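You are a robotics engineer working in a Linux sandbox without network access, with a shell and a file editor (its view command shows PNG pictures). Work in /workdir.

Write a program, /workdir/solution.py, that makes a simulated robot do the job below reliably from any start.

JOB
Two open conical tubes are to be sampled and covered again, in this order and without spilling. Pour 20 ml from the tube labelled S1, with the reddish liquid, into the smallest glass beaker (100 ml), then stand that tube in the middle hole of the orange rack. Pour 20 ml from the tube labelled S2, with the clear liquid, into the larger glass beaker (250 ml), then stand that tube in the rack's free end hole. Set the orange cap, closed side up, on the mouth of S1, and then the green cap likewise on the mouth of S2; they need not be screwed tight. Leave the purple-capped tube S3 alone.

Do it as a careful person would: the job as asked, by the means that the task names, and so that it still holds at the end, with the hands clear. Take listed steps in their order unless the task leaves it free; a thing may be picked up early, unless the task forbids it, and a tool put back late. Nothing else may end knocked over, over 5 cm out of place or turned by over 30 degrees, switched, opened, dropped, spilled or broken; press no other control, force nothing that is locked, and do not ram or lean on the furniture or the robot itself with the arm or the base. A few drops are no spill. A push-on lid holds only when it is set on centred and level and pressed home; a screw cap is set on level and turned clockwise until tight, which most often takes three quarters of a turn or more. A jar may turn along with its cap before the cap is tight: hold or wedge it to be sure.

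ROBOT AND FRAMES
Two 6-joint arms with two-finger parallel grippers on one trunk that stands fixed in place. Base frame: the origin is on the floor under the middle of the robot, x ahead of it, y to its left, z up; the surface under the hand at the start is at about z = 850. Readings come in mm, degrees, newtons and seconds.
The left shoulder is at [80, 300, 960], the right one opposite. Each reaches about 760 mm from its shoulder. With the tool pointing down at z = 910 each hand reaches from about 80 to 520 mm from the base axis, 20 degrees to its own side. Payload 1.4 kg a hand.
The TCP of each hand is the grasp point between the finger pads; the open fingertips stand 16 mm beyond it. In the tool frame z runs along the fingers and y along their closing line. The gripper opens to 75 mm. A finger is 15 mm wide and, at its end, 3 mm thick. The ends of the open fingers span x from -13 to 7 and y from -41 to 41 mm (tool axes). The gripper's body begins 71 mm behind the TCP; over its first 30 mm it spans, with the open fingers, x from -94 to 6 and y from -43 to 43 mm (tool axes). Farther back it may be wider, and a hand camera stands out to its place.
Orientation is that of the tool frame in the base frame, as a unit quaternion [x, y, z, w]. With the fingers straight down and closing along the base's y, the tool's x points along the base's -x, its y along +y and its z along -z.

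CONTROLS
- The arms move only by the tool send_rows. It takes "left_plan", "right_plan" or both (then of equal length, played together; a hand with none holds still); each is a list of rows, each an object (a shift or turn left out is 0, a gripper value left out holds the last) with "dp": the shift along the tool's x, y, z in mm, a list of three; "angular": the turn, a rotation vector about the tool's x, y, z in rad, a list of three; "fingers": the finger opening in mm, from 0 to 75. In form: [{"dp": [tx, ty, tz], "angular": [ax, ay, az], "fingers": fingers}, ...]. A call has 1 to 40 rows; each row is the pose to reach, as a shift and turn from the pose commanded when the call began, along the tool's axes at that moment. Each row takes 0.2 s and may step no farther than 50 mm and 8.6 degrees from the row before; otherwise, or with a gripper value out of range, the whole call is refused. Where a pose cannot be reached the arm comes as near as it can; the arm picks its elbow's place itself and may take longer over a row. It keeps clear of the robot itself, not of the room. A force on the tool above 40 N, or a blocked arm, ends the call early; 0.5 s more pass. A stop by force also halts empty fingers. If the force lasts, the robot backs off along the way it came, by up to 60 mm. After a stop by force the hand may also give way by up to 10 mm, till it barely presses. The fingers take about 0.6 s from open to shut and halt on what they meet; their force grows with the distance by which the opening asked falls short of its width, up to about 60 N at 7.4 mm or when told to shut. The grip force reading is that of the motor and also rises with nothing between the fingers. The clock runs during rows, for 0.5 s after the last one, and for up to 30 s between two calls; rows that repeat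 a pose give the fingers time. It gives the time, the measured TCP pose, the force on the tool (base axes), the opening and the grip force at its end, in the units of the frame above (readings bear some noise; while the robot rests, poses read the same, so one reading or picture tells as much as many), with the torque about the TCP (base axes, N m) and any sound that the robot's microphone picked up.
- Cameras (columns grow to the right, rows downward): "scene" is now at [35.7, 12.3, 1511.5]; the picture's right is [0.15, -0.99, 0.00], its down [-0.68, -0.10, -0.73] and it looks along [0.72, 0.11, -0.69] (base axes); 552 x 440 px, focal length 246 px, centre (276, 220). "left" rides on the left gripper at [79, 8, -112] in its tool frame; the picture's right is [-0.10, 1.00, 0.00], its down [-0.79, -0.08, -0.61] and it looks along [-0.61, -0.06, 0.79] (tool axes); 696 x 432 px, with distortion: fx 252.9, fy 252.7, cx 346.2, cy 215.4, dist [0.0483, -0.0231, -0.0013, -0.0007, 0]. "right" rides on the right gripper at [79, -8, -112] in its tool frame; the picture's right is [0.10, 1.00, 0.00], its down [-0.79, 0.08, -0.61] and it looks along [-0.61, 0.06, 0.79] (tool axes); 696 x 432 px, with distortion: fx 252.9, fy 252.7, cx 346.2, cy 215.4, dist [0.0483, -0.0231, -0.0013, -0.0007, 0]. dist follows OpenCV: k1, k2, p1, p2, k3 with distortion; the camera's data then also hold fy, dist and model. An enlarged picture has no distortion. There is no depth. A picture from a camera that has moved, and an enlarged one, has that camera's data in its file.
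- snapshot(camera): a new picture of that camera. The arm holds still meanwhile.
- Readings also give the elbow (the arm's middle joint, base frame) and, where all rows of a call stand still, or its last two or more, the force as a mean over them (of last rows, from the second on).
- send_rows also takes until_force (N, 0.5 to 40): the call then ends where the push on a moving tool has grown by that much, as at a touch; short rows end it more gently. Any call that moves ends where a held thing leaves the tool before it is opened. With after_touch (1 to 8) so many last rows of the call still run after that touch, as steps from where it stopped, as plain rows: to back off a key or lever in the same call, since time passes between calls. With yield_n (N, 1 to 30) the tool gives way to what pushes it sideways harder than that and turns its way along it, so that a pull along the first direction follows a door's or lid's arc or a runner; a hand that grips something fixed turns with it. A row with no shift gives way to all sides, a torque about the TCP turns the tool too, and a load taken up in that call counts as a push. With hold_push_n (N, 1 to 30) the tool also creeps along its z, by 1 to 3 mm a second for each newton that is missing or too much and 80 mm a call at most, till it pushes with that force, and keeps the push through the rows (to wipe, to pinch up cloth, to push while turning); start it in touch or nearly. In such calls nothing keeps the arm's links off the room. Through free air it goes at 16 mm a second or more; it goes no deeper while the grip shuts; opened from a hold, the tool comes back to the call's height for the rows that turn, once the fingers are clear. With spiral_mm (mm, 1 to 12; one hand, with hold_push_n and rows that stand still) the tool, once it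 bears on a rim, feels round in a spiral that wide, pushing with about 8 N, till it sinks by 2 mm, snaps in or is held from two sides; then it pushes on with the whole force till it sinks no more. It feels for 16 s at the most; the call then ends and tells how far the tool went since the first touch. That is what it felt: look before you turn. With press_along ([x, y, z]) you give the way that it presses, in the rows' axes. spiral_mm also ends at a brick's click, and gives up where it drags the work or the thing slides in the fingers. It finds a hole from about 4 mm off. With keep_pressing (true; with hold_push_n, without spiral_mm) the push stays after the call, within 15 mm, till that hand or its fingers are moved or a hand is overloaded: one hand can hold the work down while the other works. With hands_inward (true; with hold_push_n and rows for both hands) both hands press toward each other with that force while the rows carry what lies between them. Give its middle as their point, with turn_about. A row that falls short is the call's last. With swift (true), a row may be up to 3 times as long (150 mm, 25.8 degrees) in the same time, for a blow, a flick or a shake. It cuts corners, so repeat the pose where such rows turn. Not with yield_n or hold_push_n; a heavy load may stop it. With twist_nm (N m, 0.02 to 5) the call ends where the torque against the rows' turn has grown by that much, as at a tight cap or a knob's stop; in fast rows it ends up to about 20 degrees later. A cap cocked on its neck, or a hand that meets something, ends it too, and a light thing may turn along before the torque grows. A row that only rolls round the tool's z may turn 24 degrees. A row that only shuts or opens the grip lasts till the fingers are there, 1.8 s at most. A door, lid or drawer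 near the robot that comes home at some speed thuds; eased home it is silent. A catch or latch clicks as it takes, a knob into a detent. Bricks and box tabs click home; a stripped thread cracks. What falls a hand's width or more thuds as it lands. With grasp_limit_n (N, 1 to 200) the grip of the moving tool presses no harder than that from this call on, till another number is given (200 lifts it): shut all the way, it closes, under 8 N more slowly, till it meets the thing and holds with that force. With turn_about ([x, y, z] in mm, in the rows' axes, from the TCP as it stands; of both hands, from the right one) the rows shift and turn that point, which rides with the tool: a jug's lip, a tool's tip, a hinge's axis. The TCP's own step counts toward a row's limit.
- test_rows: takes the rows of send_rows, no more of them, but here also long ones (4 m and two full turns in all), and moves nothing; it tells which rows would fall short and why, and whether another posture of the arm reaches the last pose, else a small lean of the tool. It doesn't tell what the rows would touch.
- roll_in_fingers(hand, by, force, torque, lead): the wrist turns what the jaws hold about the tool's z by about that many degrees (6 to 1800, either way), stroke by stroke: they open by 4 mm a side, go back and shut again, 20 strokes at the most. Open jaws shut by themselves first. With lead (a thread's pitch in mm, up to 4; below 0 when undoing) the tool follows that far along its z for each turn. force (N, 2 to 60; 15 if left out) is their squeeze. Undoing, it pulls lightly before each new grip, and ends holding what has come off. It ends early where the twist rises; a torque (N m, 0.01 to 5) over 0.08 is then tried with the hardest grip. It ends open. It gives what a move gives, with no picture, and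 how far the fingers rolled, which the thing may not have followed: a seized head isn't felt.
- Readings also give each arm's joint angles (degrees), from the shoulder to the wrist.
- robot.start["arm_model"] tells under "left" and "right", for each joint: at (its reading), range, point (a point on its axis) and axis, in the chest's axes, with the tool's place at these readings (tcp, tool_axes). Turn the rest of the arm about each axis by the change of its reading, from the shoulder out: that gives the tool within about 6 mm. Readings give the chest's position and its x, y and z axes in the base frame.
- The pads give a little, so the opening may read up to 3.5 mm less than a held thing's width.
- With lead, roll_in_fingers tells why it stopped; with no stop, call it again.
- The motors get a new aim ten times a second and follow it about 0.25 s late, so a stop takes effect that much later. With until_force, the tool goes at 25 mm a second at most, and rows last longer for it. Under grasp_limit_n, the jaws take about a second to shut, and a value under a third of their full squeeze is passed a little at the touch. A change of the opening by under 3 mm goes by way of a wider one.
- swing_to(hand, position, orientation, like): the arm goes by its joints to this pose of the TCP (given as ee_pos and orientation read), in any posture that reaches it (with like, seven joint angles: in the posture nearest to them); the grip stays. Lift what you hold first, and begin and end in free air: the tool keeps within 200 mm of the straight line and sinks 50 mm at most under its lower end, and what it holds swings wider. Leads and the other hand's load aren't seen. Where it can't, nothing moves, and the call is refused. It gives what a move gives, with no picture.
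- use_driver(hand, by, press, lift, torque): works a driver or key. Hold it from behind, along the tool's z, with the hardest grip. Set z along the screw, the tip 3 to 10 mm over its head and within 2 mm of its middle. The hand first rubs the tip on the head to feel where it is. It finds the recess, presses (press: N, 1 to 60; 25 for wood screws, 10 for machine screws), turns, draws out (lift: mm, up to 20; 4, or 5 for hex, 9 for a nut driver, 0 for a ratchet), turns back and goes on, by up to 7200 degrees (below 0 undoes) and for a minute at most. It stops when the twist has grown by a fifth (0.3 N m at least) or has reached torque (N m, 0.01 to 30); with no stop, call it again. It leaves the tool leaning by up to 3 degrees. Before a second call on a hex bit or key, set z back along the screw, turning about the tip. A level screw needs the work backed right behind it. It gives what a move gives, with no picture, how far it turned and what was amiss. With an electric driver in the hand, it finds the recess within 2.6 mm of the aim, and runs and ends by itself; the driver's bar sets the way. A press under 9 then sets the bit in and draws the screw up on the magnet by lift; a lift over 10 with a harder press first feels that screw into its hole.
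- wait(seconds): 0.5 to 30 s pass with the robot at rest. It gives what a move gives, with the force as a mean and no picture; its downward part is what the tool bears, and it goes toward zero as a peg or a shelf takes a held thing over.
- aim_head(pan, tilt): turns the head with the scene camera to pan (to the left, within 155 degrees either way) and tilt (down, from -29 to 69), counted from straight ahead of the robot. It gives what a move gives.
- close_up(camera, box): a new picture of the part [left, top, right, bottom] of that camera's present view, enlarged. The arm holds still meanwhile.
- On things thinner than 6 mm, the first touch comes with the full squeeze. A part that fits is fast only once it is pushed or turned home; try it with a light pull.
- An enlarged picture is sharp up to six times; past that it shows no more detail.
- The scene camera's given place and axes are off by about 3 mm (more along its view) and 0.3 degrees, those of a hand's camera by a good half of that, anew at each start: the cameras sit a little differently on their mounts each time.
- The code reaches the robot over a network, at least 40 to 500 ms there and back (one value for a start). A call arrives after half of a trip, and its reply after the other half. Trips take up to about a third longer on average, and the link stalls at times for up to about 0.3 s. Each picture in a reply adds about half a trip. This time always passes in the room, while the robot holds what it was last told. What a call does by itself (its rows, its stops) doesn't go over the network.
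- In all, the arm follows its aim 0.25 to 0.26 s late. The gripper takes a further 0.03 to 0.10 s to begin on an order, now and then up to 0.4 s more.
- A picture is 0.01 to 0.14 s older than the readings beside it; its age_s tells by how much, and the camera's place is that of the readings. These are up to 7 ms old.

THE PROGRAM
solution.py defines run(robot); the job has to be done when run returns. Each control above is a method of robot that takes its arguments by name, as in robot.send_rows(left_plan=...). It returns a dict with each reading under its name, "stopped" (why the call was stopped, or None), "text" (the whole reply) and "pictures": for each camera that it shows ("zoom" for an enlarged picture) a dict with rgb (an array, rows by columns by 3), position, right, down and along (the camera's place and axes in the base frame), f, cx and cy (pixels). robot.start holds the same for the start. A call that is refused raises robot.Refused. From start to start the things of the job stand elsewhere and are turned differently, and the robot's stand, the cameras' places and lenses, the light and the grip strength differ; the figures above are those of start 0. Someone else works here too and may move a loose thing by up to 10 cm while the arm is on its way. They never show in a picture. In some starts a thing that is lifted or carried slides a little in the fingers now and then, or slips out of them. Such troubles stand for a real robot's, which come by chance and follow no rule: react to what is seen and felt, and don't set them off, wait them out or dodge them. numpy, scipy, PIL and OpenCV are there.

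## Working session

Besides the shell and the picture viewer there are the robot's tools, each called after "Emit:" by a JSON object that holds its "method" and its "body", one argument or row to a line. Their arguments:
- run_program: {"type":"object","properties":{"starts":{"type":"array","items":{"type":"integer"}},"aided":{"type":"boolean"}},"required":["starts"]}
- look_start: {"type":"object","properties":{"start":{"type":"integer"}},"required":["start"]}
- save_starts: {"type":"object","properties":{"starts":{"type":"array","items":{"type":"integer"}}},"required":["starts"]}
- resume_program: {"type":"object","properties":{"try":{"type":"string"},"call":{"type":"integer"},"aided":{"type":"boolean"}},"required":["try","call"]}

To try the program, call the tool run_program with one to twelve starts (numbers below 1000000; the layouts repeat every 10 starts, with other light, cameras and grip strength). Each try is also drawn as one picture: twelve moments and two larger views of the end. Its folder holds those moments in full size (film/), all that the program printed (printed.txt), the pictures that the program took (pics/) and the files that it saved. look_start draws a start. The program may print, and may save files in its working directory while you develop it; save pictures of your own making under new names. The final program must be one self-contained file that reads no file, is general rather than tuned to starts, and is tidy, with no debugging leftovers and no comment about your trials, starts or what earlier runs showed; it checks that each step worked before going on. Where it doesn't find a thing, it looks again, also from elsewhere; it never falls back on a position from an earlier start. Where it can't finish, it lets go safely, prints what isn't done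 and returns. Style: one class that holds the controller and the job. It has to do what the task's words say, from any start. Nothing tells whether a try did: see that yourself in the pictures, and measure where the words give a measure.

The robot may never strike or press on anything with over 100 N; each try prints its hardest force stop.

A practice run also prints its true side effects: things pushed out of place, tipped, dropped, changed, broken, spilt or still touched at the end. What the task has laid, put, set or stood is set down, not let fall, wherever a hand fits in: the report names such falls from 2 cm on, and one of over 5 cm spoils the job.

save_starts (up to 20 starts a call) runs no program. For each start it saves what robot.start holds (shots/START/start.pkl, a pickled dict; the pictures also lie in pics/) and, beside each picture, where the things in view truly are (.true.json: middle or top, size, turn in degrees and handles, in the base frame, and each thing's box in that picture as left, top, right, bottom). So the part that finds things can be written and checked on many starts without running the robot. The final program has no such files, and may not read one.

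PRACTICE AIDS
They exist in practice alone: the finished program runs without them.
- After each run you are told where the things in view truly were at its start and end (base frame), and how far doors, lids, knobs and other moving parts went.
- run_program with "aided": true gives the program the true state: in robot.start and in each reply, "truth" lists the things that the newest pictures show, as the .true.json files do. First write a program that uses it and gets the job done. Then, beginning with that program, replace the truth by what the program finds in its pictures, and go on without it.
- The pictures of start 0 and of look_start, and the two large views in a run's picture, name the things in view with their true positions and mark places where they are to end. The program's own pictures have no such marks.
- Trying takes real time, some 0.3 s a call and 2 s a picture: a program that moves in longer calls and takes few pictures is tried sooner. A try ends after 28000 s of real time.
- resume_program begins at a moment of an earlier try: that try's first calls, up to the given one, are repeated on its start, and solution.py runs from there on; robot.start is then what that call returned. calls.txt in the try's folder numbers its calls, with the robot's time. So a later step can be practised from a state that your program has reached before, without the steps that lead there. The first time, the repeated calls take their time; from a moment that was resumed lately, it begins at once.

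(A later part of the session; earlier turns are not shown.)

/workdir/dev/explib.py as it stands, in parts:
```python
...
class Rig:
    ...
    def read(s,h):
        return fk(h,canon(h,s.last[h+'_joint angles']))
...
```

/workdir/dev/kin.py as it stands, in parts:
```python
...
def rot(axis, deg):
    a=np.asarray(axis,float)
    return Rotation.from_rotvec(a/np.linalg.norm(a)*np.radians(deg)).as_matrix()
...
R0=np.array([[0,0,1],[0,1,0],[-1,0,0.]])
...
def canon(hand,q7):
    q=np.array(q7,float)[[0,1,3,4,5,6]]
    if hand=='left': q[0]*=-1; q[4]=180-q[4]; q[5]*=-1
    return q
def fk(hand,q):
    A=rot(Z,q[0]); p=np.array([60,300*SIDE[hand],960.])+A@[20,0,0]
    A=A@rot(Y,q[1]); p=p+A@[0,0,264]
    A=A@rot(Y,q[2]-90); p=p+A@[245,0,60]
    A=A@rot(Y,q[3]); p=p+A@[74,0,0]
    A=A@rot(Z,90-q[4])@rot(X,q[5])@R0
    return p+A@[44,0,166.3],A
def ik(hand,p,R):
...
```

View /workdir/tmp/m.png

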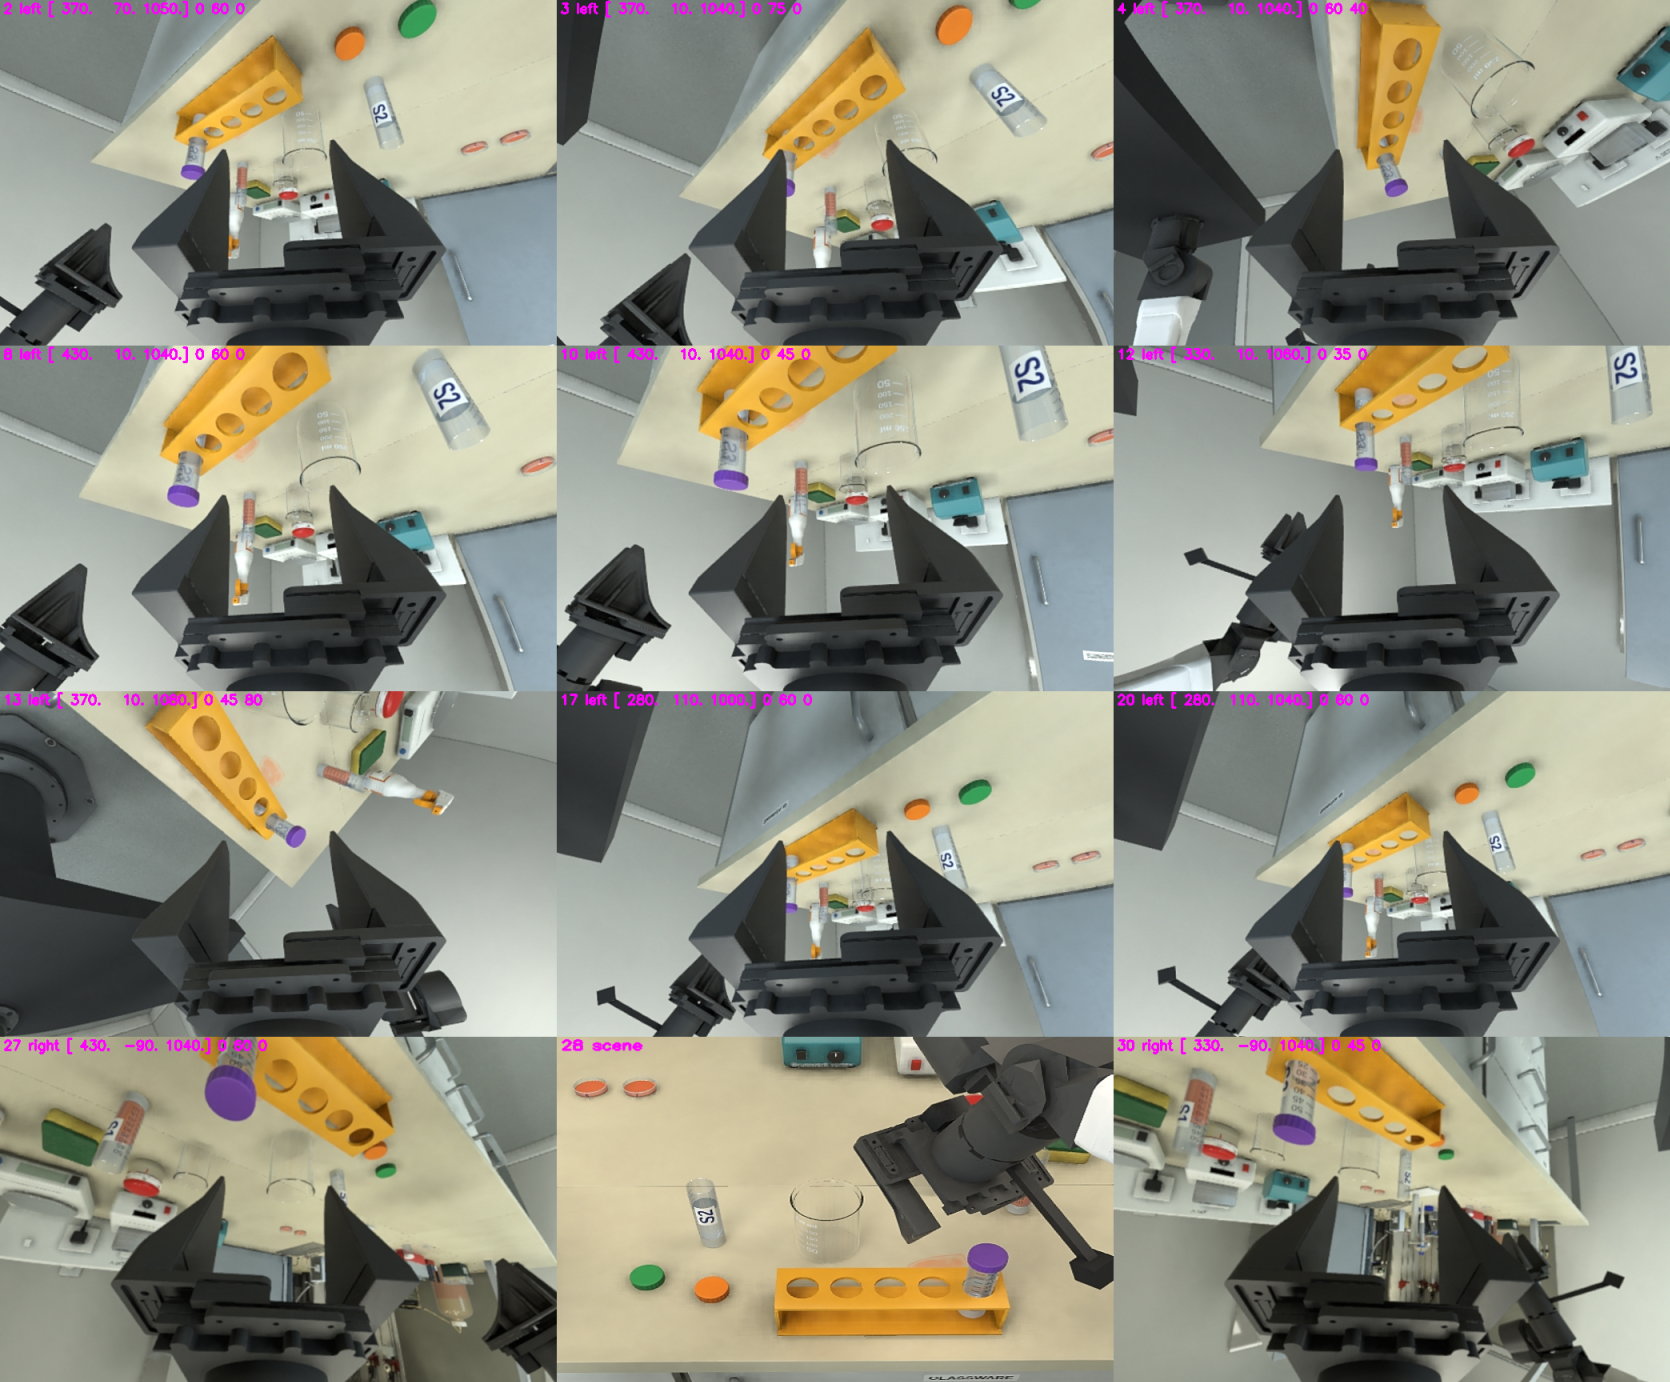

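```bash
cd /workdir; cat > dev/vis0.py <<'E'
from scipy.ndimage import map_coordinates, gaussian_filter1d
class View:
    def __init__(s,pic):
        s.rgb=pic['rgb'].astype(np.float32); s.p=np.array(pic['position'],float)
        U,_,V=np.linalg.svd(np.column_stack([pic['right'],pic['down'],pic['along']])); s.R=U@V
        s.f=np.array([pic['f'],pic.get('fy',pic['f'])]); s.c=np.array([pic['cx'],pic['cy']])-0.5
        s.dist=np.array(pic.get('dist',np.zeros(5)),float)
    def project(s,P,p=None,R=None):
        c=(np.asarray(P,float)-(s.p if p is None else p))@(s.R if R is None else R)
        z=np.maximum(c[...,2],1e-3); x=np.clip(c[...,0]/z,-1.8,1.8); y=np.clip(c[...,1]/z,-1.3,1.3)
        if s.dist.any():
            k1,k2,p1,p2,k3=s.dist; r2=x*x+y*y; d=1+r2*(k1+r2*(k2+r2*k3))
            x,y=x*d+2*p1*x*y+p2*(r2+2*x*x),y*d+p1*(r2+2*y*y)+2*p2*x*y
        return np.stack([x,y],-1)*s.f+s.c
    def rays(s,uv):
        n=(np.asarray(uv,float)-s.c)/s.f
        if s.dist.any():
            n=cv2.undistortPointsIter(n.reshape(-1,1,2),np.eye(3),s.dist,None,None,(1,12,0)).reshape(n.shape)
        d=np.concatenate([n,np.ones(n.shape[:-1]+(1,))],-1)@s.R.T
        return d/np.linalg.norm(d,axis=-1,keepdims=True)
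    def inside(s,uv,m=2):
        return (uv[...,0]>m)&(uv[...,1]>m)&(uv[...,0]<s.rgb.shape[1]-1-m)&(uv[...,1]<s.rgb.shape[0]-1-m)
def sample(img,uv):
    u=np.ascontiguousarray(uv.reshape(-1,uv.shape[-2],2),np.float32)
    o=cv2.remap(img,u,None,cv2.INTER_LINEAR,borderMode=cv2.BORDER_REPLICATE)
    return o.reshape(uv.shape[:-1]+img.shape[2:])
def box_hit(o,d,lo,hi):
    with np.errstate(divide='ignore',invalid='ignore'):
        a=(np.array(lo)-o)/d; b=(np.array(hi)-o)/d
    t0=np.minimum(a,b).max(-1); t1=np.maximum(a,b).min(-1)
    return np.where((t0<t1)&(t0>0),t0,np.inf),t1
HOLES=np.array([-84,-42,0,42,84.])
def rack_hit(o,d):
    t=np.full(d.shape[:-1],np.inf)
    for lo,hi in (([-36,-110,0],[36,110,4]),([-36,-110,0],[36,-106,55]),([-36,106,0],[36,110,55])):
        t=np.minimum(t,box_hit(o,d,lo,hi)[0])
    t0,t1=box_hit(o,d,[-36,-110,51],[36,110,55])
    a=o+d*np.where(np.isfinite(t0),t0,0)[...,None]; b=o+d*t1[...,None]
    for y in HOLES:
        thru=(np.hypot(a[...,0],a[...,1]-y)<16)&(np.hypot(b[...,0],b[...,1]-y)<16)
        t0=np.where(thru,np.inf,t0)
    return np.minimum(t,t0)
def cyl_hit(o,d,r,h):
    a=d[...,0]**2+d[...,1]**2+1e-12; b=o[0]*d[...,0]+o[1]*d[...,1]; c=o[0]**2+o[1]**2-r*r
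    q=b*b-a*c; s=np.sqrt(np.maximum(q,0))
    with np.errstate(divide='ignore',invalid='ignore'):
        z0=-o[2]/d[...,2]; z1=(h-o[2])/d[...,2]
    t0=np.maximum((-b-s)/a,np.minimum(z0,z1)); t1=np.minimum((-b+s)/a,np.maximum(z0,z1))
    return np.where((q>0)&(t0<t1)&(t0>0),t0,np.inf)
def ring(r,z,n=32,c=(0,0)):
    a=np.arange(n)*2*np.pi/n
    return np.column_stack([c[0]+r*np.cos(a),c[1]+r*np.sin(a),np.full(n,z)]),np.column_stack([-np.sin(a),np.cos(a),0*a])
def seg(a,b,step=5):
    a=np.array(a,float); b=np.array(b,float); L=np.linalg.norm(b-a); n=max(1,int(L/step))
    return a+(b-a)*((np.arange(n)+.5)/n)[:,None],np.tile((b-a)/L,(n,1))
def cat(l): return np.vstack([a for a,b in l]),np.vstack([b for a,b in l])
def rack_wire():
    l=[]
    for x in (-36,36):
        for z in (0,4,51,55): l.append(seg([x,-108,z],[x,108,z]))
        for y in (-110,-106,106,110): l.append(seg([x,y,5],[x,y,50]))
    for y in (-110,110):
        for z in (0,55): l.append(seg([-35,y,z],[35,y,z]))
    for y in HOLES:
        for z in (51,55): l.append(ring(16,z,24,(0,y)))
    return cat(l)
def cyl_wire(o,r,h):
    l=[ring(r,0),ring(r,h)]
    a=np.arctan2(o[1],o[0]); b=np.arccos(min(1,r/np.hypot(o[0],o[1])))
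    for s in (a-b,a+b): l.append(seg([r*np.cos(s),r*np.sin(s),1],[r*np.cos(s),r*np.sin(s),h-1],3))
    return cat(l)
def features(rgb):
    hsv=cv2.cvtColor(rgb/255,cv2.COLOR_RGB2HSV)
    m=(hsv[...,0]>20)&(hsv[...,0]<100)&(hsv[...,1]>.1)&(hsv[...,1]<.45)&(hsv[...,2]>.45)
    t=np.median(rgb[m],0) if m.sum()>500 else np.array([190,180,150.])
    n=(rgb/t).astype(np.float32)
    return {'rack':n[...,0]-n[...,2],'orange':n[...,0]-n[...,2],'green':1.5*(n[...,1]-.8*n[...,0]-.2*n[...,2]),'purple':n[...,2]-n[...,1]},n
def outline(v,things):
    out=[]
    for name,pos in things:
        o=v.p-pos
        hit=(lambda d:rack_hit(o,d)) if name=='rack' else (lambda d:cyl_hit(o,d,17.3,12))
        P,T=rack_wire() if name=='rack' else cyl_wire(o,17.3,12)
        P=P+pos; uv=v.project(P); t=v.project(P+.2*T)-uv; t/=np.linalg.norm(t,axis=1,keepdims=True)+1e-9
        n=np.column_stack([t[:,1],-t[:,0]])
        h=[np.isfinite(hit(v.rays(uv+k*n))) for k in (-2.5,-.3,.3,2.5)]
        ok=(h[0]==h[1])&(h[2]==h[3])&(h[1]!=h[2])&v.inside(uv,4)&(((P-v.p)@v.R[:,2])>20)
        n=n*np.where(h[1],1,-1)[:,None]
        out.append((name,P[ok],n[ok]))
    return out
def fit_cam(v,things,F,N):
    pts=[]
    for name,pos in things:
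        if name=='rack':
            P=np.array([[x,y,55] for x in(-27,27) for y in np.linspace(-100,100,9)]+[[x,y,z] for x in (-25,25) for y in(-108,108) for z in (10,40)])+pos
            Q=None
        else: P=np.tile(pos+[0,0,8],(6,1))
        pts.append((name,P))
    M={k:cv2.GaussianBlur((F[k]>.35).astype(np.float32),(0,0),2) for k in F}
    best=(-1,)
    def match(rng):
        Ps,Ns,D,W=[],[],[],[]
        for name,P,n in outline(v,things):
            if not len(P): continue
            uv=v.project(P); s=np.arange(-rng-3,rng+3.01,.5)
            g=uv[:,None]+n[:,None]*s[:,None]
            f=sample(F[name],g); br=sample(N[...,1].copy(),g)
            d=-gaussian_filter1d(f,1.5,axis=1,order=1); d[:,:6]=0; d[:,-6:]=0
            ahead=np.roll(f,-5,1); d=np.where((ahead<.25)&(np.roll(br,-5,1)>.45),d,0)
            k=np.clip(d.argmax(1),1,len(s)-2); i=np.arange(len(P))
            a,b,c=d[i,k-1],d[i,k],d[i,k+1]
            off=s[k]+.5*np.clip(.5*(a-c)/np.minimum(a-2*b+c,-1e-6),-1,1)
            ok=b>.03
            Ps.append(P[ok]); Ns.append(n[ok]); D.append((uv+n*off[:,None])[ok]); W.append(np.full(ok.sum(),1 if name=='rack' else 1.))
        return np.vstack(Ps),np.vstack(Ns),np.vstack(D),np.concatenate(W)
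    O=outline(v,things); R1=v.R
    for a in np.arange(-8,8.1,.7):
        for b in np.arange(-8,8.1,.7):
          for c in (-4,0,4):
            R=R1@Rotation.from_rotvec(np.radians([a,b,c])).as_matrix(); sc=0
            for name,P,n in O:
                if not len(P): continue
                uv=v.project(P,R=R); sc+=(sample(M[name],(uv-3*n)[None])-sample(M[name],(uv+3*n)[None])).sum()*(1 if name=='rack' else 2)
            if sc>best[0]: best=(sc,R)
    v.R=best[1]
    for rng in (12,10,8,6,4,3,2,2):
        P,n,D,W=match(rng)
        for it in range(3):
            def res(x): return ((v.project(P,v.p+x[:3],Rotation.from_rotvec(x[3:]).as_matrix()@v.R)-D)*n).sum(1)
            r=res(np.zeros(6)); J=np.column_stack([(res(np.eye(6)[k]*e)-r)/e for k,e in enumerate([.01]*3+[1e-4]*3)]+[np.ones(len(r))])
            w=W/(1+(r/(rng/4))**2)
            H=J.T@(J*w[:,None])+np.diag([.01]*3+[100]*3+[1e3 if rng>4 else 1])
            x=-np.linalg.solve(H,J.T@(w*r))
            v.p=v.p+x[:3]; v.R=Rotation.from_rotvec(x[3:6]).as_matrix()@v.R
    return len(r),np.median(abs(r+x[6])),x[6],np.linalg.inv(H)[:6,:6]
E
cat > tmp/c.py <<'E'
import sys
exec(open('dev/kin.py').read()); exec(open('dev/vis0.py').read())
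import pickle,json
np.set_printoptions(precision=1,suppress=True,linewidth=160)
res=[]
for st in (0,1,7):
    L=pickle.load(open(f'runs/006_start{st}/log.pkl','rb'))
    T=json.load(open(f'shots/{st}/pics/000_scene.true.json'))['things']
    c=np.array([t for t in T if t['name']=='tube rack'][0]['centre']); c[2]=850
    things=[('rack',c),('orange',c+[30,180,0]),('green',c+[50,250,0]),('purple',c+[0,-84,108])]
    ims=[]
    for i,e in enumerate(L):
        if e['cam']=='scene' or e['tag']=='start': continue
        v=View(e['pic']); p0,R0_=v.p.copy(),v.R.copy(); F,N=features(v.rgb)
        n,med,bias,C=fit_cam(v,things,F,N)
        h=e['cam']; pr=np.array(e['read'][h+'_ee_pos']); q=canon(h,e['read'][h+'_joint angles']); Rr=fk(h,q)[1]
        dR=v.R@R0_.T; pt=v.p+dR@(pr-p0); rv=np.degrees(Rotation.from_matrix(dR).as_rotvec())
        A=rot(Z,q[0])
        res.append(dict(st=st,h=h,q=q,pr=pr,Rr=Rr,pt=pt,Rt=dR@Rr,n=n,med=med,C=C,cam=v.p,cam0=p0))
        if st==0: print(i,h,e['tag'].ljust(30),n,round(med,2),'dp',A.T@(pt-pr),'rv',A.T@rv,'dq',ik(h,pt,dR@Rr)-q if ik(h,pt,dR@Rr) is not None else None)
        im=cv2.resize(e['pic']['rgb'][:,:,::-1],None,fx=2,fy=2,interpolation=cv2.INTER_CUBIC)
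        for name,P,nn in outline(v,things):
            for u in v.project(P): cv2.circle(im,(int(u[0]*2+1),int(u[1]*2+1)),1,(255,0,0),-1)
        ims.append(im[:560,200:1100])
    if st==0: cv2.imwrite('tmp/m.png',np.vstack([np.hstack([ims[k] for k in r]) for r in ((0,7),(10,24))]))
pickle.dump(res,open('tmp/poses.pkl','wb'))
E
time python3 tmp/c.py
```

```text
2 left [ 370.   70. 1050.] 0 60 0     292 0.49 dp [-1.6 10.8 -6.3] rv [-1.6  3.8  4.2] dq [ 2.1  3.1 -3.4  4.1  0.3 -2.6]
3 left [ 370.   10. 1040.] 0 75 0     213 0.31 dp [-2.9 11.8 -2.4] rv [-0.6  3.7  4.5] dq [  1.8   6.  -10.2   7.9  -0.2  -2.7]
4 left [ 370.   10. 1040.] 0 60 40    146 0.27 dp [-6.7 10.8 -7.6] rv [-0.9  3.8  4.4] dq [ 1.5  2.8 -3.2  4.4 -0.6 -3. ]
5 left [ 370.   10. 1040.] 0 60 -40   321 0.44 dp [-1.7  8.4 -6.9] rv [-1.   3.6  4.1] dq [ 1.1  2.2 -2.2  3.5 -0.5 -3. ]
6 left [ 370.   10. 1040.] 30 60 0    312 0.48 dp [-3.7 11.  -6. ] rv [-0.8  2.   4.1] dq [ 1.6  1.6 -1.4  2.6 -0.4 -2.7]
7 left [ 370.   10. 1040.] -30 60 0   147 0.49 dp [-2.6  1.7  2.9] rv [2.1 7.1 5.2] dq [ -1.    7.3 -12.9  11.5  -4.4  -5. ]
8 left [ 430.   10. 1040.] 0 60 0     122 0.26 dp [-2.5  6.  -4.3] rv [-0.6  4.1  4.1] dq [ 0.7  4.9 -8.1  7.3 -1.1 -3.3]
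10 left [ 430.   10. 1040.] 0 45 0     137 0.88 dp [-2.4  2.6 -1.1] rv [0.5 5.9 4.8] dq [-0.8  5.  -9.  10.1 -4.  -3.9]
11 left [ 330.   10. 1040.] 0 45 0     207 0.55 dp [-8.4  4.7 -9.9] rv [-0.7  3.2  4.7] dq [ 0.   0.7 -0.1  2.8 -2.7 -3.9]
12 left [ 330.   10. 1060.] 0 35 0     171 0.86 dp [ -9.  -8. -13.] rv [1.3 2.7 6.5] dq [-4.6  0.2  1.   2.  -9.6 -5.8]
13 left [ 370.   10. 1080.] 0 45 80    143 0.28 dp [13.5 -1.1 -4. ] rv [2.  8.7 4.7] dq [ -2.2  11.1 -15.6  13.8  -5.8  -4.1]
15 left [ 370.   10. 1080.] 0 45 -80   242 0.32 dp [  0.3  10.8 -10.9] rv [-2.1  3.4  3.6] dq [ 1.6  1.5 -0.6  2.2  0.1 -2.9]
16 left [ 370.   10. 1080.] 0 45 0     164 0.87 dp [-0.7 11.2 -7. ] rv [-1.7  4.4  3. ] dq [ 1.9  3.6 -4.8  5.6  0.4 -1.9]
17 left [ 280.  110. 1000.] 0 60 0     265 0.35 dp [ -6.7   3.8 -14.8] rv [-0.   1.4  4.9] dq [ 0.  -0.2  2.9 -1.3 -2.4 -4.2]
18 left [280. 110. 920.] 0 60 0        244 0.24 dp [ -5.6   7.5 -11.7] rv [-0.4  2.3  4.5] dq [ 1.2  1.5  0.8  0.  -1.3 -3. ]
19 left [280. 110. 920.] 0 75 0        203 0.21 dp [-8.9 10.9 -6.3] rv [0.2 2.1 3.9] dq [ 2.2  0.4  0.9  0.8 -0.6 -1.6]
20 left [ 280.  110. 1040.] 0 60 0     275 0.35 dp [ -7.    7.9 -10.3] rv [-0.7  2.4  4.2] dq [ 1.6  0.4  1.3  0.8 -0.6 -2.6]
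21 right [ 370. -150. 1050.] 0 60 0     276 0.42 dp [-5.  -3.1 -1.1] rv [0.4 1.7 0.9] dq [-1.   0.4 -0.8  2.  -1.2 -1.4]
22 right [ 370.  -90. 1040.] 0 75 0     192 0.35 dp [-4.1 -4.5  0.6] rv [0.8 1.8 0.5] dq [-1.1  1.1 -1.7  2.4 -1.2 -1.3]
23 right [ 370.  -90. 1040.] 0 60 40    311 0.38 dp [-7.   0.6 -1.2] rv [-0.5  1.3  0.9] dq [ 0.2 -0.1 -0.1  1.6  0.1 -0.8]
24 right [ 370.  -90. 1040.] 0 60 -40   197 0.36 dp [-3.8 -4.5 -2.7] rv [0.7 2.  0.9] dq [-1.3  0.8 -0.9  2.1 -1.6 -1.6]
25 right [ 370.  -90. 1040.] 30 60 0    192 0.45 dp [-4.3 -2.8 -1. ] rv [0.2 1.3 1. ] dq [-0.7  0.5 -0.7  2.  -0.9 -1.6]
26 right [ 370.  -90. 1040.] -30 60 0   328 0.32 dp [-7.4  0.1 -1.9] rv [-0.4  1.7  0.7] dq [ 0.1 -0.2  0.3  1.4  0.1 -0.7]
27 right [ 430.  -90. 1040.] 0 60 0     180 0.26 dp [-4.5 -2.5 -2.2] rv [0.1 1.7 1.2] dq [-0.6  0.6 -0.8  2.  -1.  -1.5]
29 right [ 430.  -90. 1040.] 0 45 0     159 0.24 dp [-5.4 -1.5 -3.9] rv [-0.6  1.4  1.4] dq [-0.3 -0.1  0.3  1.2 -0.7 -1.6]
30 right [ 330.  -90. 1040.] 0 45 0     269 0.48 dp [-8.  -2.  -6.5] rv [-1.3  0.7  1.2] dq [-0.1 -1.3  2.1 -0.1 -0.  -1.9]
31 right [ 330.  -90. 1060.] 0 35 0     236 0.7 dp [-10.2  -0.2 -10.8] rv [-2.7 -0.3  1.8] dq [ 0.6 -2.7  4.2 -1.7  0.6 -2.9]
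32 right [ 370.  -90. 1080.] 0 45 80    213 0.43 dp [-8.6  7.5 -0. ] rv [-2.2  1.4  0.2] dq [ 2.7 -0.7 -0.7  2.8  3.3  0.3]
34 right [ 370.  -90. 1080.] 0 45 -80   171 0.15 dp [-1.4 -5.6 -6.7] rv [0.5 2.2 1.2] dq [-1.9  0.9 -0.6  1.6 -2.5 -2. ]
35 right [ 370.  -90. 1080.] 0 45 0     202 0.39 dp [-8.3  0.3 -3.6] rv [-1.   1.2  1.2] dq [ 0.2 -0.9  0.9  1.2 -0.1 -1.4]
36 right [ 280. -190. 1000.] 0 60 0     266 0.37 dp [-7.7 -0.6 -4.2] rv [-0.2  0.6  1.2] dq [-0.3 -1.4  1.6  0.3 -0.6 -1.4]
37 right [ 280. -190.  920.] 0 60 0     153 0.3 dp [-8.1  3.1 -4.4] rv [-1.3  0.3 -0.1] dq [ 2.  -1.5  1.7  0.2  2.2  1.2]
38 right [ 280. -190.  920.] 0 75 0     176 0.27 dp [-7.1 -0.3 -1.7] rv [-0.2  0.4  0.8] dq [ 0.1 -1.2  1.4  0.2  0.  -0.7]
39 right [ 280. -190. 1040.] 0 60 0     300 0.35 dp [-8.9 -0.3 -2.7] rv [-0.2  0.8  1. ] dq [-0.2 -1.3  1.1  1.  -0.4 -1.2]
real	0m43.864s
user	0m41.308s
sys	0m0.513s
```

View /workdir/tmp/m.png

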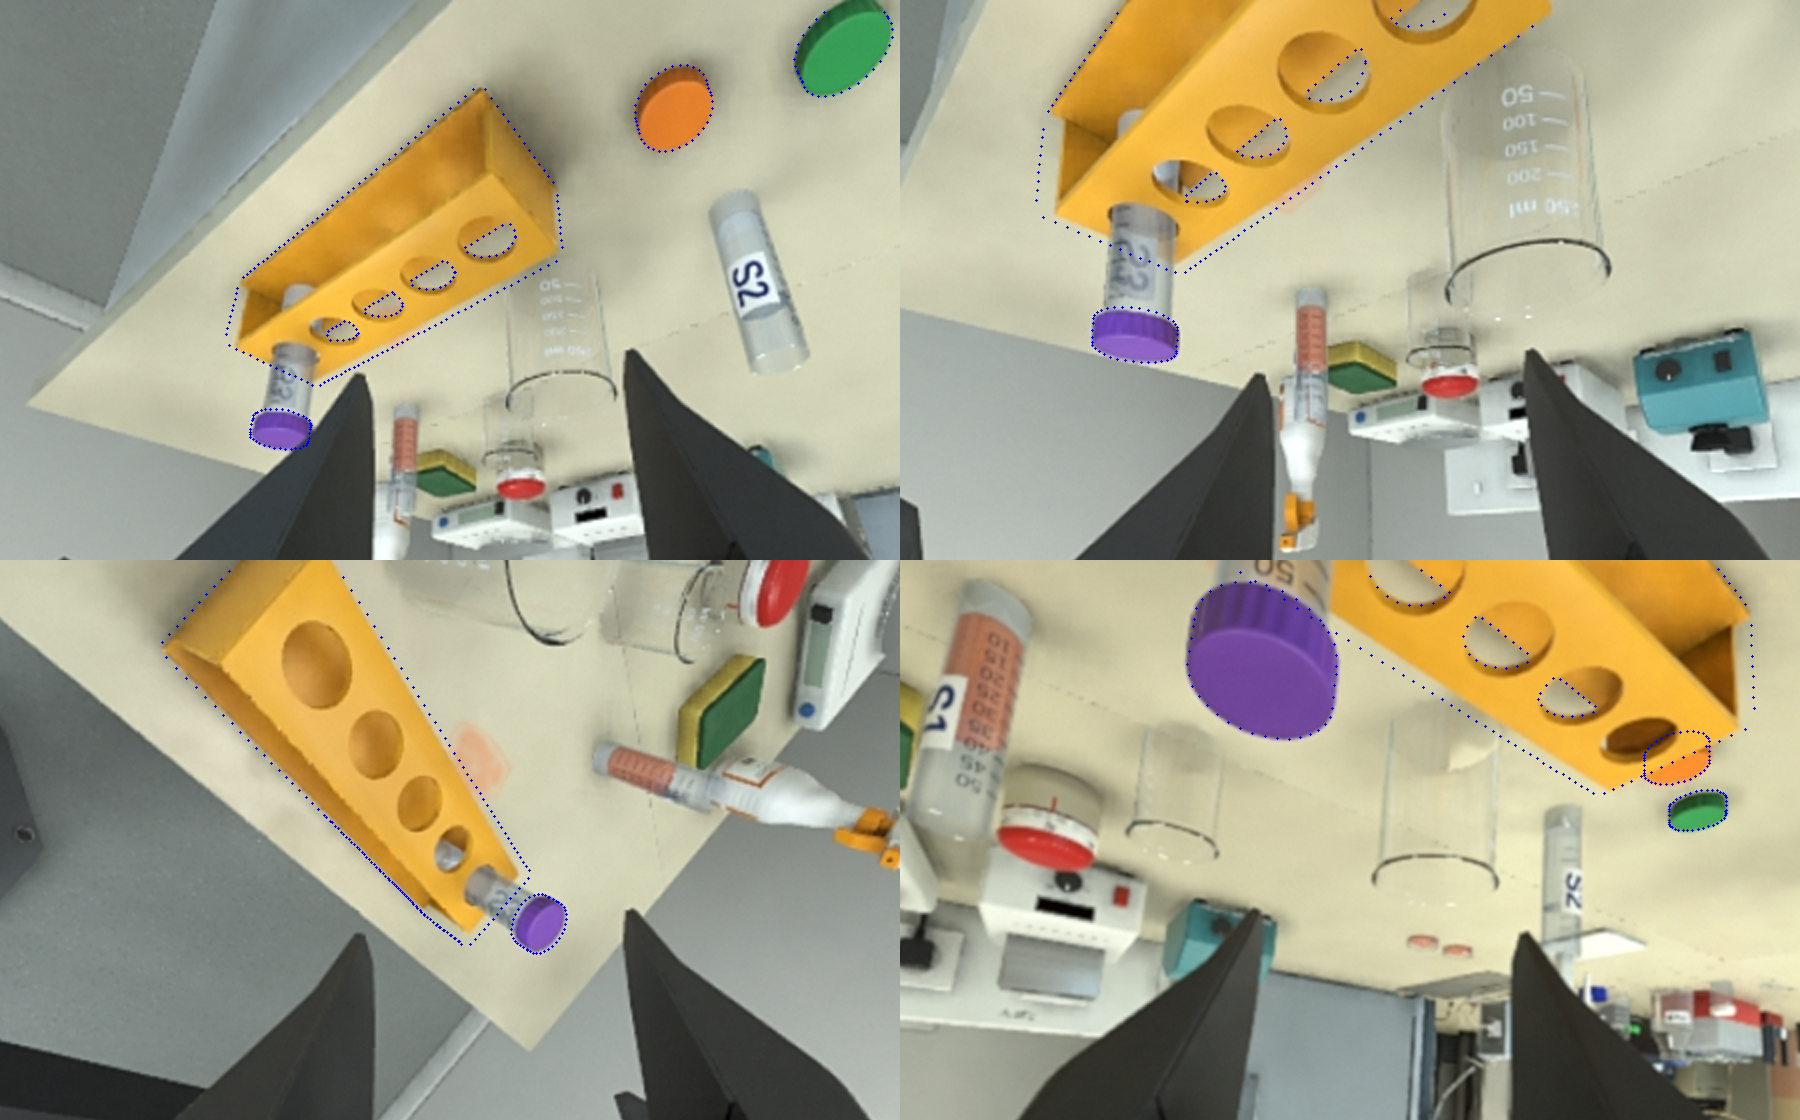

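```bash
cd /workdir; cat > tmp/d.py <<'E'
import sys
exec(open('dev/kin.py').read()); exec(open('dev/vis0.py').read())
import pickle,json
np.set_printoptions(precision=2,suppress=True,linewidth=160)
names=['wx','wy','H','tt','tb','tw','hr','pitch','cr','ch','pz','bx','by','wallx']
G=np.array([34,108,54,4,4,4,16,42,17.3,12,108,34,108,34.])
def rack_hit(o,d):
    wx,wy,H,tt,tb,tw,hr,pi,cr,ch,pz,bx,by,ax=G
    t=np.full(d.shape[:-1],np.inf)
    for lo,hi in (([-bx,-by,0],[bx,by,tb]),([-ax,-wy,0],[ax,-wy+tw,H]),([-ax,wy-tw,0],[ax,wy,H])):
        t=np.minimum(t,box_hit(o,d,lo,hi)[0])
    t0,t1=box_hit(o,d,[-wx,-wy,H-tt],[wx,wy,H])
    a=o+d*np.where(np.isfinite(t0),t0,0)[...,None]; b=o+d*t1[...,None]
    for y in np.arange(-2,3)*pi:
        thru=(np.hypot(a[...,0],a[...,1]-y)<hr)&(np.hypot(b[...,0],b[...,1]-y)<hr)
        t0=np.where(thru,np.inf,t0)
    return np.minimum(t,t0)
def sg(a,b,n):
    a=np.array(a,float); b=np.array(b,float); L=np.linalg.norm(b-a)
    return a+(b-a)*((np.arange(n)+.5)/n)[:,None],np.tile((b-a)/L,(n,1))
def wire(name,o,G):
    wx,wy,H,tt,tb,tw,hr,pi,cr,ch,pz,bx,by,ax=G
    if name!='rack':
        l=[ring(cr,0),ring(cr,ch)]
        a=np.arctan2(o[1],o[0]); b=np.arccos(min(1,17.3/np.hypot(o[0],o[1])))
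        for s in (a-b,a+b): l.append(sg([cr*np.cos(s),cr*np.sin(s),1],[cr*np.cos(s),cr*np.sin(s),ch-1],3))
        P,T=cat(l)
        return P+([0,0,pz] if name=='purple' else 0),T
    l=[]
    for s in (-1,1):
        for z in (0,tb): l.append(sg([s*bx,-100,z],[s*bx,100,z],30))
        for z in (H-tt,H): l.append(sg([s*wx,-100,z],[s*wx,100,z],30))
        for y in (-wy,-wy+tw,wy-tw,wy): l.append(sg([s*ax,y,6],[s*ax,y,47],8))
        l.append(sg([-31,s*by,0],[31,s*by,0],12)); l.append(sg([-31,s*wy,H],[31,s*wy,H],12))
    for y in np.arange(-2,2+1)*pi:
        for z in (H-tt,H): l.append(ring(hr,z,24,(0,y)))
    return cat(l)
def outline2(v,things):
    out=[]
    for name,pos in things:
        o=v.p-pos
        hit=(lambda d:rack_hit(o,d)) if name=='rack' else (lambda d:cyl_hit(o-([0,0,G[10]] if name=='purple' else 0),d,G[8],G[9]))
        P,T=wire(name,o,G)
        dP=np.stack([wire(name,o,G+.01*e)[0]-P for e in np.eye(len(G))],-1)/.01
        P=P+pos; uv=v.project(P); t=v.project(P+.2*T)-uv; t/=np.linalg.norm(t,axis=1,keepdims=True)+1e-9
        n=np.column_stack([t[:,1],-t[:,0]])
        h=[np.isfinite(hit(v.rays(uv+k*n))) for k in (-2.5,-.3,.3,2.5)]
        ok=(h[0]==h[1])&(h[2]==h[3])&(h[1]!=h[2])&v.inside(uv,4)&(((P-v.p)@v.R[:,2])>20)
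        n=n*np.where(h[1],1,-1)[:,None]
        out.append((name,P[ok],n[ok],dP[ok]))
    return out
def outline(v,things): return [o[:3] for o in outline2(v,things)]
def normal(v,things,F,N,rng):
    Ps,Ns,D,DP=[],[],[],[]
    for name,P,n,dP in outline2(v,things):
        if not len(P): continue
        uv=v.project(P); s=np.arange(-rng-3,rng+3.01,.5)
        g=uv[:,None]+n[:,None]*s[:,None]
        f=sample(F[name],g); br=sample(N,g)
        d=-gaussian_filter1d(f,1.5,axis=1,order=1); d[:,:6]=0; d[:,-6:]=0
        d=np.where((np.roll(f,-5,1)<.25)&(np.roll(br,-5,1)>.45),d,0)
        k=np.clip(d.argmax(1),1,len(s)-2); i=np.arange(len(P))
        a,b,c=d[i,k-1],d[i,k],d[i,k+1]
        off=s[k]+.5*np.clip(.5*(a-c)/np.minimum(a-2*b+c,-1e-6),-1,1)
        ok=(b>.03)&(a>0)&(c>0)
        Ps.append(P[ok]); Ns.append(n[ok]); D.append((uv+n*off[:,None])[ok]); DP.append(dP[ok])
    P,n,D,dP=map(np.concatenate,(Ps,Ns,D,DP))
    def res(x,P=P): return ((v.project(P,v.p+x[:3],Rotation.from_rotvec(x[3:]).as_matrix()@v.R)-D)*n).sum(1)
    r=res(np.zeros(6)); J=np.column_stack([(res(np.eye(6)[k]*e)-r)/e for k,e in enumerate([.01]*3+[1e-4]*3)])
    JG=np.column_stack([-(J[:,:3]*dP[:,:,k]).sum(1) for k in range(len(G))]+[np.ones(len(r))])
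    return r,J,JG
V=[]
for st in (0,1,7):
    L=pickle.load(open(f'runs/006_start{st}/log.pkl','rb'))
    T=json.load(open(f'shots/{st}/pics/000_scene.true.json'))['things']
    c=np.array([t for t in T if t['name']=='tube rack'][0]['centre']); c[2]=850
    things=[('rack',c),('orange',c+[30,180,0]),('green',c+[50,250,0]),('purple',c+[0,-84,0])]
    for i,e in enumerate(L):
        if e['cam']=='scene' or e['tag']=='start': continue
        v=View(e['pic']); v.p0,v.R0=v.p.copy(),v.R.copy(); F,N=features(v.rgb)
        fit_cam(v,things,F,N); v.rgb=e['pic']['rgb']
        V.append((st,i,e,v,things,{k:F[k] for k in F},N[...,1].copy()))
bias=0
for rng in (5,5,4,4,3,3,2,2,2,2):
    S=np.eye(len(G)+1)*.5; b=np.zeros(len(G)+1); keep=[]; rs=[]
    for st,i,e,v,things,F,N in V:
        r,J,JG=normal(v,things,F,N,rng); r=r+bias; w=1/(1+(r/(rng/4))**2)
        A=J.T@(J*w[:,None])+np.diag([.01]*3+[100]*3); B=J.T@(JG*w[:,None]); Ai=np.linalg.inv(A); g=J.T@(w*r)
        S+=JG.T@(JG*w[:,None])-B.T@Ai@B; b+=JG.T@(w*r)-B.T@Ai@g; keep.append((Ai,B,g)); rs.append(r); v.C=Ai; v.n=len(r); v.med=np.median(abs(r))
    x=-np.linalg.solve(S,b); G=G+x[:-1]; bias+=x[-1]
    for (st,i,e,v,*_),(Ai,B,g) in zip(V,keep):
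        y=-Ai@(g+B@x); v.p=v.p+y[:3]; v.R=Rotation.from_rotvec(y[3:6]).as_matrix()@v.R
print(dict(zip(names,G.round(2).tolist())),bias,np.median(abs(np.concatenate(rs))))
res=[]; ims=[]
for st,i,e,v,things,F,N in V:
    h=e['cam']; pr=np.array(e['read'][h+'_ee_pos']); q=canon(h,e['read'][h+'_joint angles']); Rr=fk(h,q)[1]
    dR=v.R@v.R0.T; pt=v.p+dR@(pr-v.p0); rv=np.degrees(Rotation.from_matrix(dR).as_rotvec()); A=rot(Z,q[0])
    res.append(dict(st=st,h=h,q=q,pr=pr,Rr=Rr,pt=pt,Rt=dR@Rr,n=v.n,med=v.med,C=v.C,cam=v.p,cam0=v.p0,tag=e['tag'],cmd=e['cmd'][h]))
    if st==0:
        print(i,h,e['tag'].ljust(30),v.n,round(v.med,2),'dp',(A.T@(pt-pr)).round(1),'rv',(A.T@rv).round(1),'dq',(ik(h,pt,dR@Rr)-q).round(1))
        im=cv2.resize(e['pic']['rgb'][:,:,::-1],None,fx=2,fy=2,interpolation=cv2.INTER_CUBIC)
        for name,P,nn in outline(v,things):
            for u in v.project(P): cv2.circle(im,(int(u[0]*2+1),int(u[1]*2+1)),1,(255,0,0),-1)
        ims.append(im[:460,200:1100])
cv2.imwrite('tmp/m.png',np.vstack([np.hstack([ims[k] for k in r]) for r in ((0,7),(10,24))]))
pickle.dump(res,open('tmp/poses.pkl','wb'))
E
time python3 tmp/d.py
```

```text
{'wx': 29.85, 'wy': 109.94, 'H': 54.27, 'tt': 4.46, 'tb': 3.53, 'tw': 3.63, 'hr': 15.34, 'pitch': 42.02, 'cr': 17.39, 'ch': 11.17, 'pz': 108.13, 'bx': 35.63, 'by': 110.19, 'wallx': 29.53} -0.38874727019561034 0.11332317272998038
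2 left [ 370.   70. 1050.] 0 60 0     251 0.12 dp [-2.9  8.9 -7.8] rv [-1.2  3.3  4.3] dq [ 1.5  2.3 -1.9  3.  -0.4 -3. ]
3 left [ 370.   10. 1040.] 0 75 0     195 0.13 dp [-3.4 10.2 -4.7] rv [-0.1  3.3  4.6] dq [ 1.4  4.2 -6.3  5.5 -0.9 -3.1]
4 left [ 370.   10. 1040.] 0 60 40    145 0.11 dp [ -7.9  11.3 -10.5] rv [-1.1  3.1  4.3] dq [ 1.7  1.5 -0.7  2.4 -0.3 -2.9]
5 left [ 370.   10. 1040.] 0 60 -40   296 0.15 dp [-1.1  8.  -8. ] rv [-0.9  3.7  4.2] dq [ 1.   2.4 -2.3  3.5 -0.7 -3.2]
6 left [ 370.   10. 1040.] 30 60 0    298 0.12 dp [-2.6 10.8 -6.8] rv [-0.8  2.3  4.2] dq [ 1.6  2.1 -2.   3.  -0.4 -2.9]
7 left [ 370.   10. 1040.] -30 60 0   132 0.12 dp [-6.   8.5 -8.4] rv [-0.8  4.4  4. ] dq [ 1.2  2.1 -1.8  3.4 -0.5 -3. ]
8 left [ 430.   10. 1040.] 0 60 0     135 0.13 dp [-2.8  6.5 -7.8] rv [-1.2  3.4  4. ] dq [ 1.   3.2 -4.3  4.5 -0.4 -3.3]
10 left [ 430.   10. 1040.] 0 45 0     138 0.11 dp [ -2.1   6.8 -11.9] rv [-2.2  3.6  3.6] dq [ 1.1  2.4 -2.1  3.3 -0.1 -3.3]
11 left [ 330.   10. 1040.] 0 45 0     191 0.14 dp [ -4.5  10.5 -12.4] rv [-2.1  3.4  3.9] dq [ 2.   1.7 -0.6  2.4  0.2 -2.8]
12 left [ 330.   10. 1060.] 0 35 0     161 0.12 dp [ -3.    9.2 -14.9] rv [-2.6  3.4  3.3] dq [ 1.9  1.6 -0.1  2.   0.5 -2.9]
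13 left [ 370.   10. 1080.] 0 45 80    142 0.13 dp [ -8.7  13.6 -16.7] rv [-2.3  2.5  3.7] dq [ 2.2  0.6  1.1  1.1  0.6 -2.6]
15 left [ 370.   10. 1080.] 0 45 -80   229 0.1 dp [  2.9  10.4 -11.2] rv [-2.   4.   3.7] dq [ 1.5  2.5 -1.9  3.2 -0.1 -3. ]
16 left [ 370.   10. 1080.] 0 45 0     152 0.12 dp [ -2.6  10.2 -12. ] rv [-2.4  3.4  3.7] dq [ 1.9  2.  -1.3  2.7  0.4 -3. ]
17 left [ 280.  110. 1000.] 0 60 0     234 0.12 dp [-4.8  7.8 -9.4] rv [-1.   3.1  4.1] dq [ 1.7  1.7 -0.3  1.6 -0.3 -2.5]
18 left [280. 110. 920.] 0 60 0        201 0.12 dp [-5.1  9.1 -8.3] rv [-1.1  3.3  4.2] dq [ 2.1  2.2 -0.9  2.  -0.1 -2.3]
19 left [280. 110. 920.] 0 75 0        165 0.1 dp [-6.3 10.4 -4.5] rv [-0.1  3.1  4.4] dq [ 2.2  1.7 -0.9  2.2 -0.5 -2.1]
20 left [ 280.  110. 1040.] 0 60 0     245 0.13 dp [-4.3  8.2 -9.3] rv [-0.9  3.1  4.3] dq [ 1.7  1.6 -0.1  1.6 -0.4 -2.7]
21 right [ 370. -150. 1050.] 0 60 0     247 0.11 dp [-2.8 -3.4 -3.2] rv [0.5 1.8 1.1] dq [-1.1  0.9 -0.8  1.7 -1.5 -1.7]
22 right [ 370.  -90. 1040.] 0 75 0     176 0.09 dp [-3.3 -5.1 -1.5] rv [0.8 1.9 0.8] dq [-1.1  1.2 -1.3  2.  -1.2 -1.7]
23 right [ 370.  -90. 1040.] 0 60 40    283 0.12 dp [-3.7 -2.5 -3.3] rv [0.3 1.8 1.2] dq [-0.7  1.  -1.   1.9 -1.1 -1.6]
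24 right [ 370.  -90. 1040.] 0 60 -40   189 0.12 dp [-2.8 -4.8 -4.5] rv [0.8 2.  1.1] dq [-1.4  1.  -0.8  1.8 -1.8 -1.9]
25 right [ 370.  -90. 1040.] 30 60 0    187 0.12 dp [-2.4 -3.1 -2.7] rv [0.5 1.6 1.1] dq [-0.9  1.1 -1.   2.  -1.3 -1.7]
26 right [ 370.  -90. 1040.] -30 60 0   288 0.09 dp [-4.6 -3.7 -3.6] rv [0.5 2.1 1. ] dq [-1.   0.7 -0.5  1.5 -1.3 -1.6]
27 right [ 430.  -90. 1040.] 0 60 0     198 0.09 dp [-3.  -3.2 -4. ] rv [0.4 2.  1.2] dq [-0.8  1.2 -1.3  2.2 -1.3 -1.5]
29 right [ 430.  -90. 1040.] 0 45 0     181 0.11 dp [-2.6 -2.6 -5.9] rv [-0.1  2.   1.3] dq [-0.7  1.  -0.8  1.9 -1.3 -1.5]
30 right [ 330.  -90. 1040.] 0 45 0     262 0.13 dp [-3.2 -4.6 -5.6] rv [-0.1  1.9  1.1] dq [-1.4  0.8 -0.3  1.4 -1.6 -1.8]
31 right [ 330.  -90. 1060.] 0 35 0     227 0.13 dp [-3.  -4.3 -7.3] rv [-0.5  1.8  1.2] dq [-1.4  0.6  0.   1.2 -1.8 -1.9]
32 right [ 370.  -90. 1080.] 0 45 80    164 0.08 dp [-3.  -2.5 -5.4] rv [0.  1.8 1.5] dq [-1.1  0.9 -0.5  1.6 -1.8 -1.9]
34 right [ 370.  -90. 1080.] 0 45 -80   159 0.13 dp [-1.6 -5.  -7.7] rv [0.3 2.  1.3] dq [-1.7  0.7 -0.   1.2 -2.3 -2. ]
35 right [ 370.  -90. 1080.] 0 45 0     211 0.11 dp [-3.8 -2.4 -5.5] rv [-0.2  1.9  1.4] dq [-0.8  0.6 -0.2  1.6 -1.3 -1.7]
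36 right [ 280. -190. 1000.] 0 60 0     224 0.11 dp [-2.8 -2.  -3.3] rv [0.3 1.6 1.4] dq [-1.2  0.7 -0.1  1.  -1.5 -2.1]
37 right [ 280. -190.  920.] 0 60 0     116 0.1 dp [-1.5 -2.8 -2.5] rv [0.5 1.8 1.4] dq [-1.5  1.5 -1.   1.3 -1.8 -2.3]
38 right [ 280. -190.  920.] 0 75 0     138 0.08 dp [-1.5 -2.8 -0.9] rv [0.8 1.5 1.3] dq [-1.2  1.2 -0.9  1.3 -1.4 -2.2]
39 right [ 280. -190. 1040.] 0 60 0     261 0.12 dp [-3.2 -2.1 -3.2] rv [0.4 1.6 1.2] dq [-1.2  0.7 -0.2  1.1 -1.5 -2. ]
real	1m10.644s
user	1m7.394s
sys	0m1.247s
```

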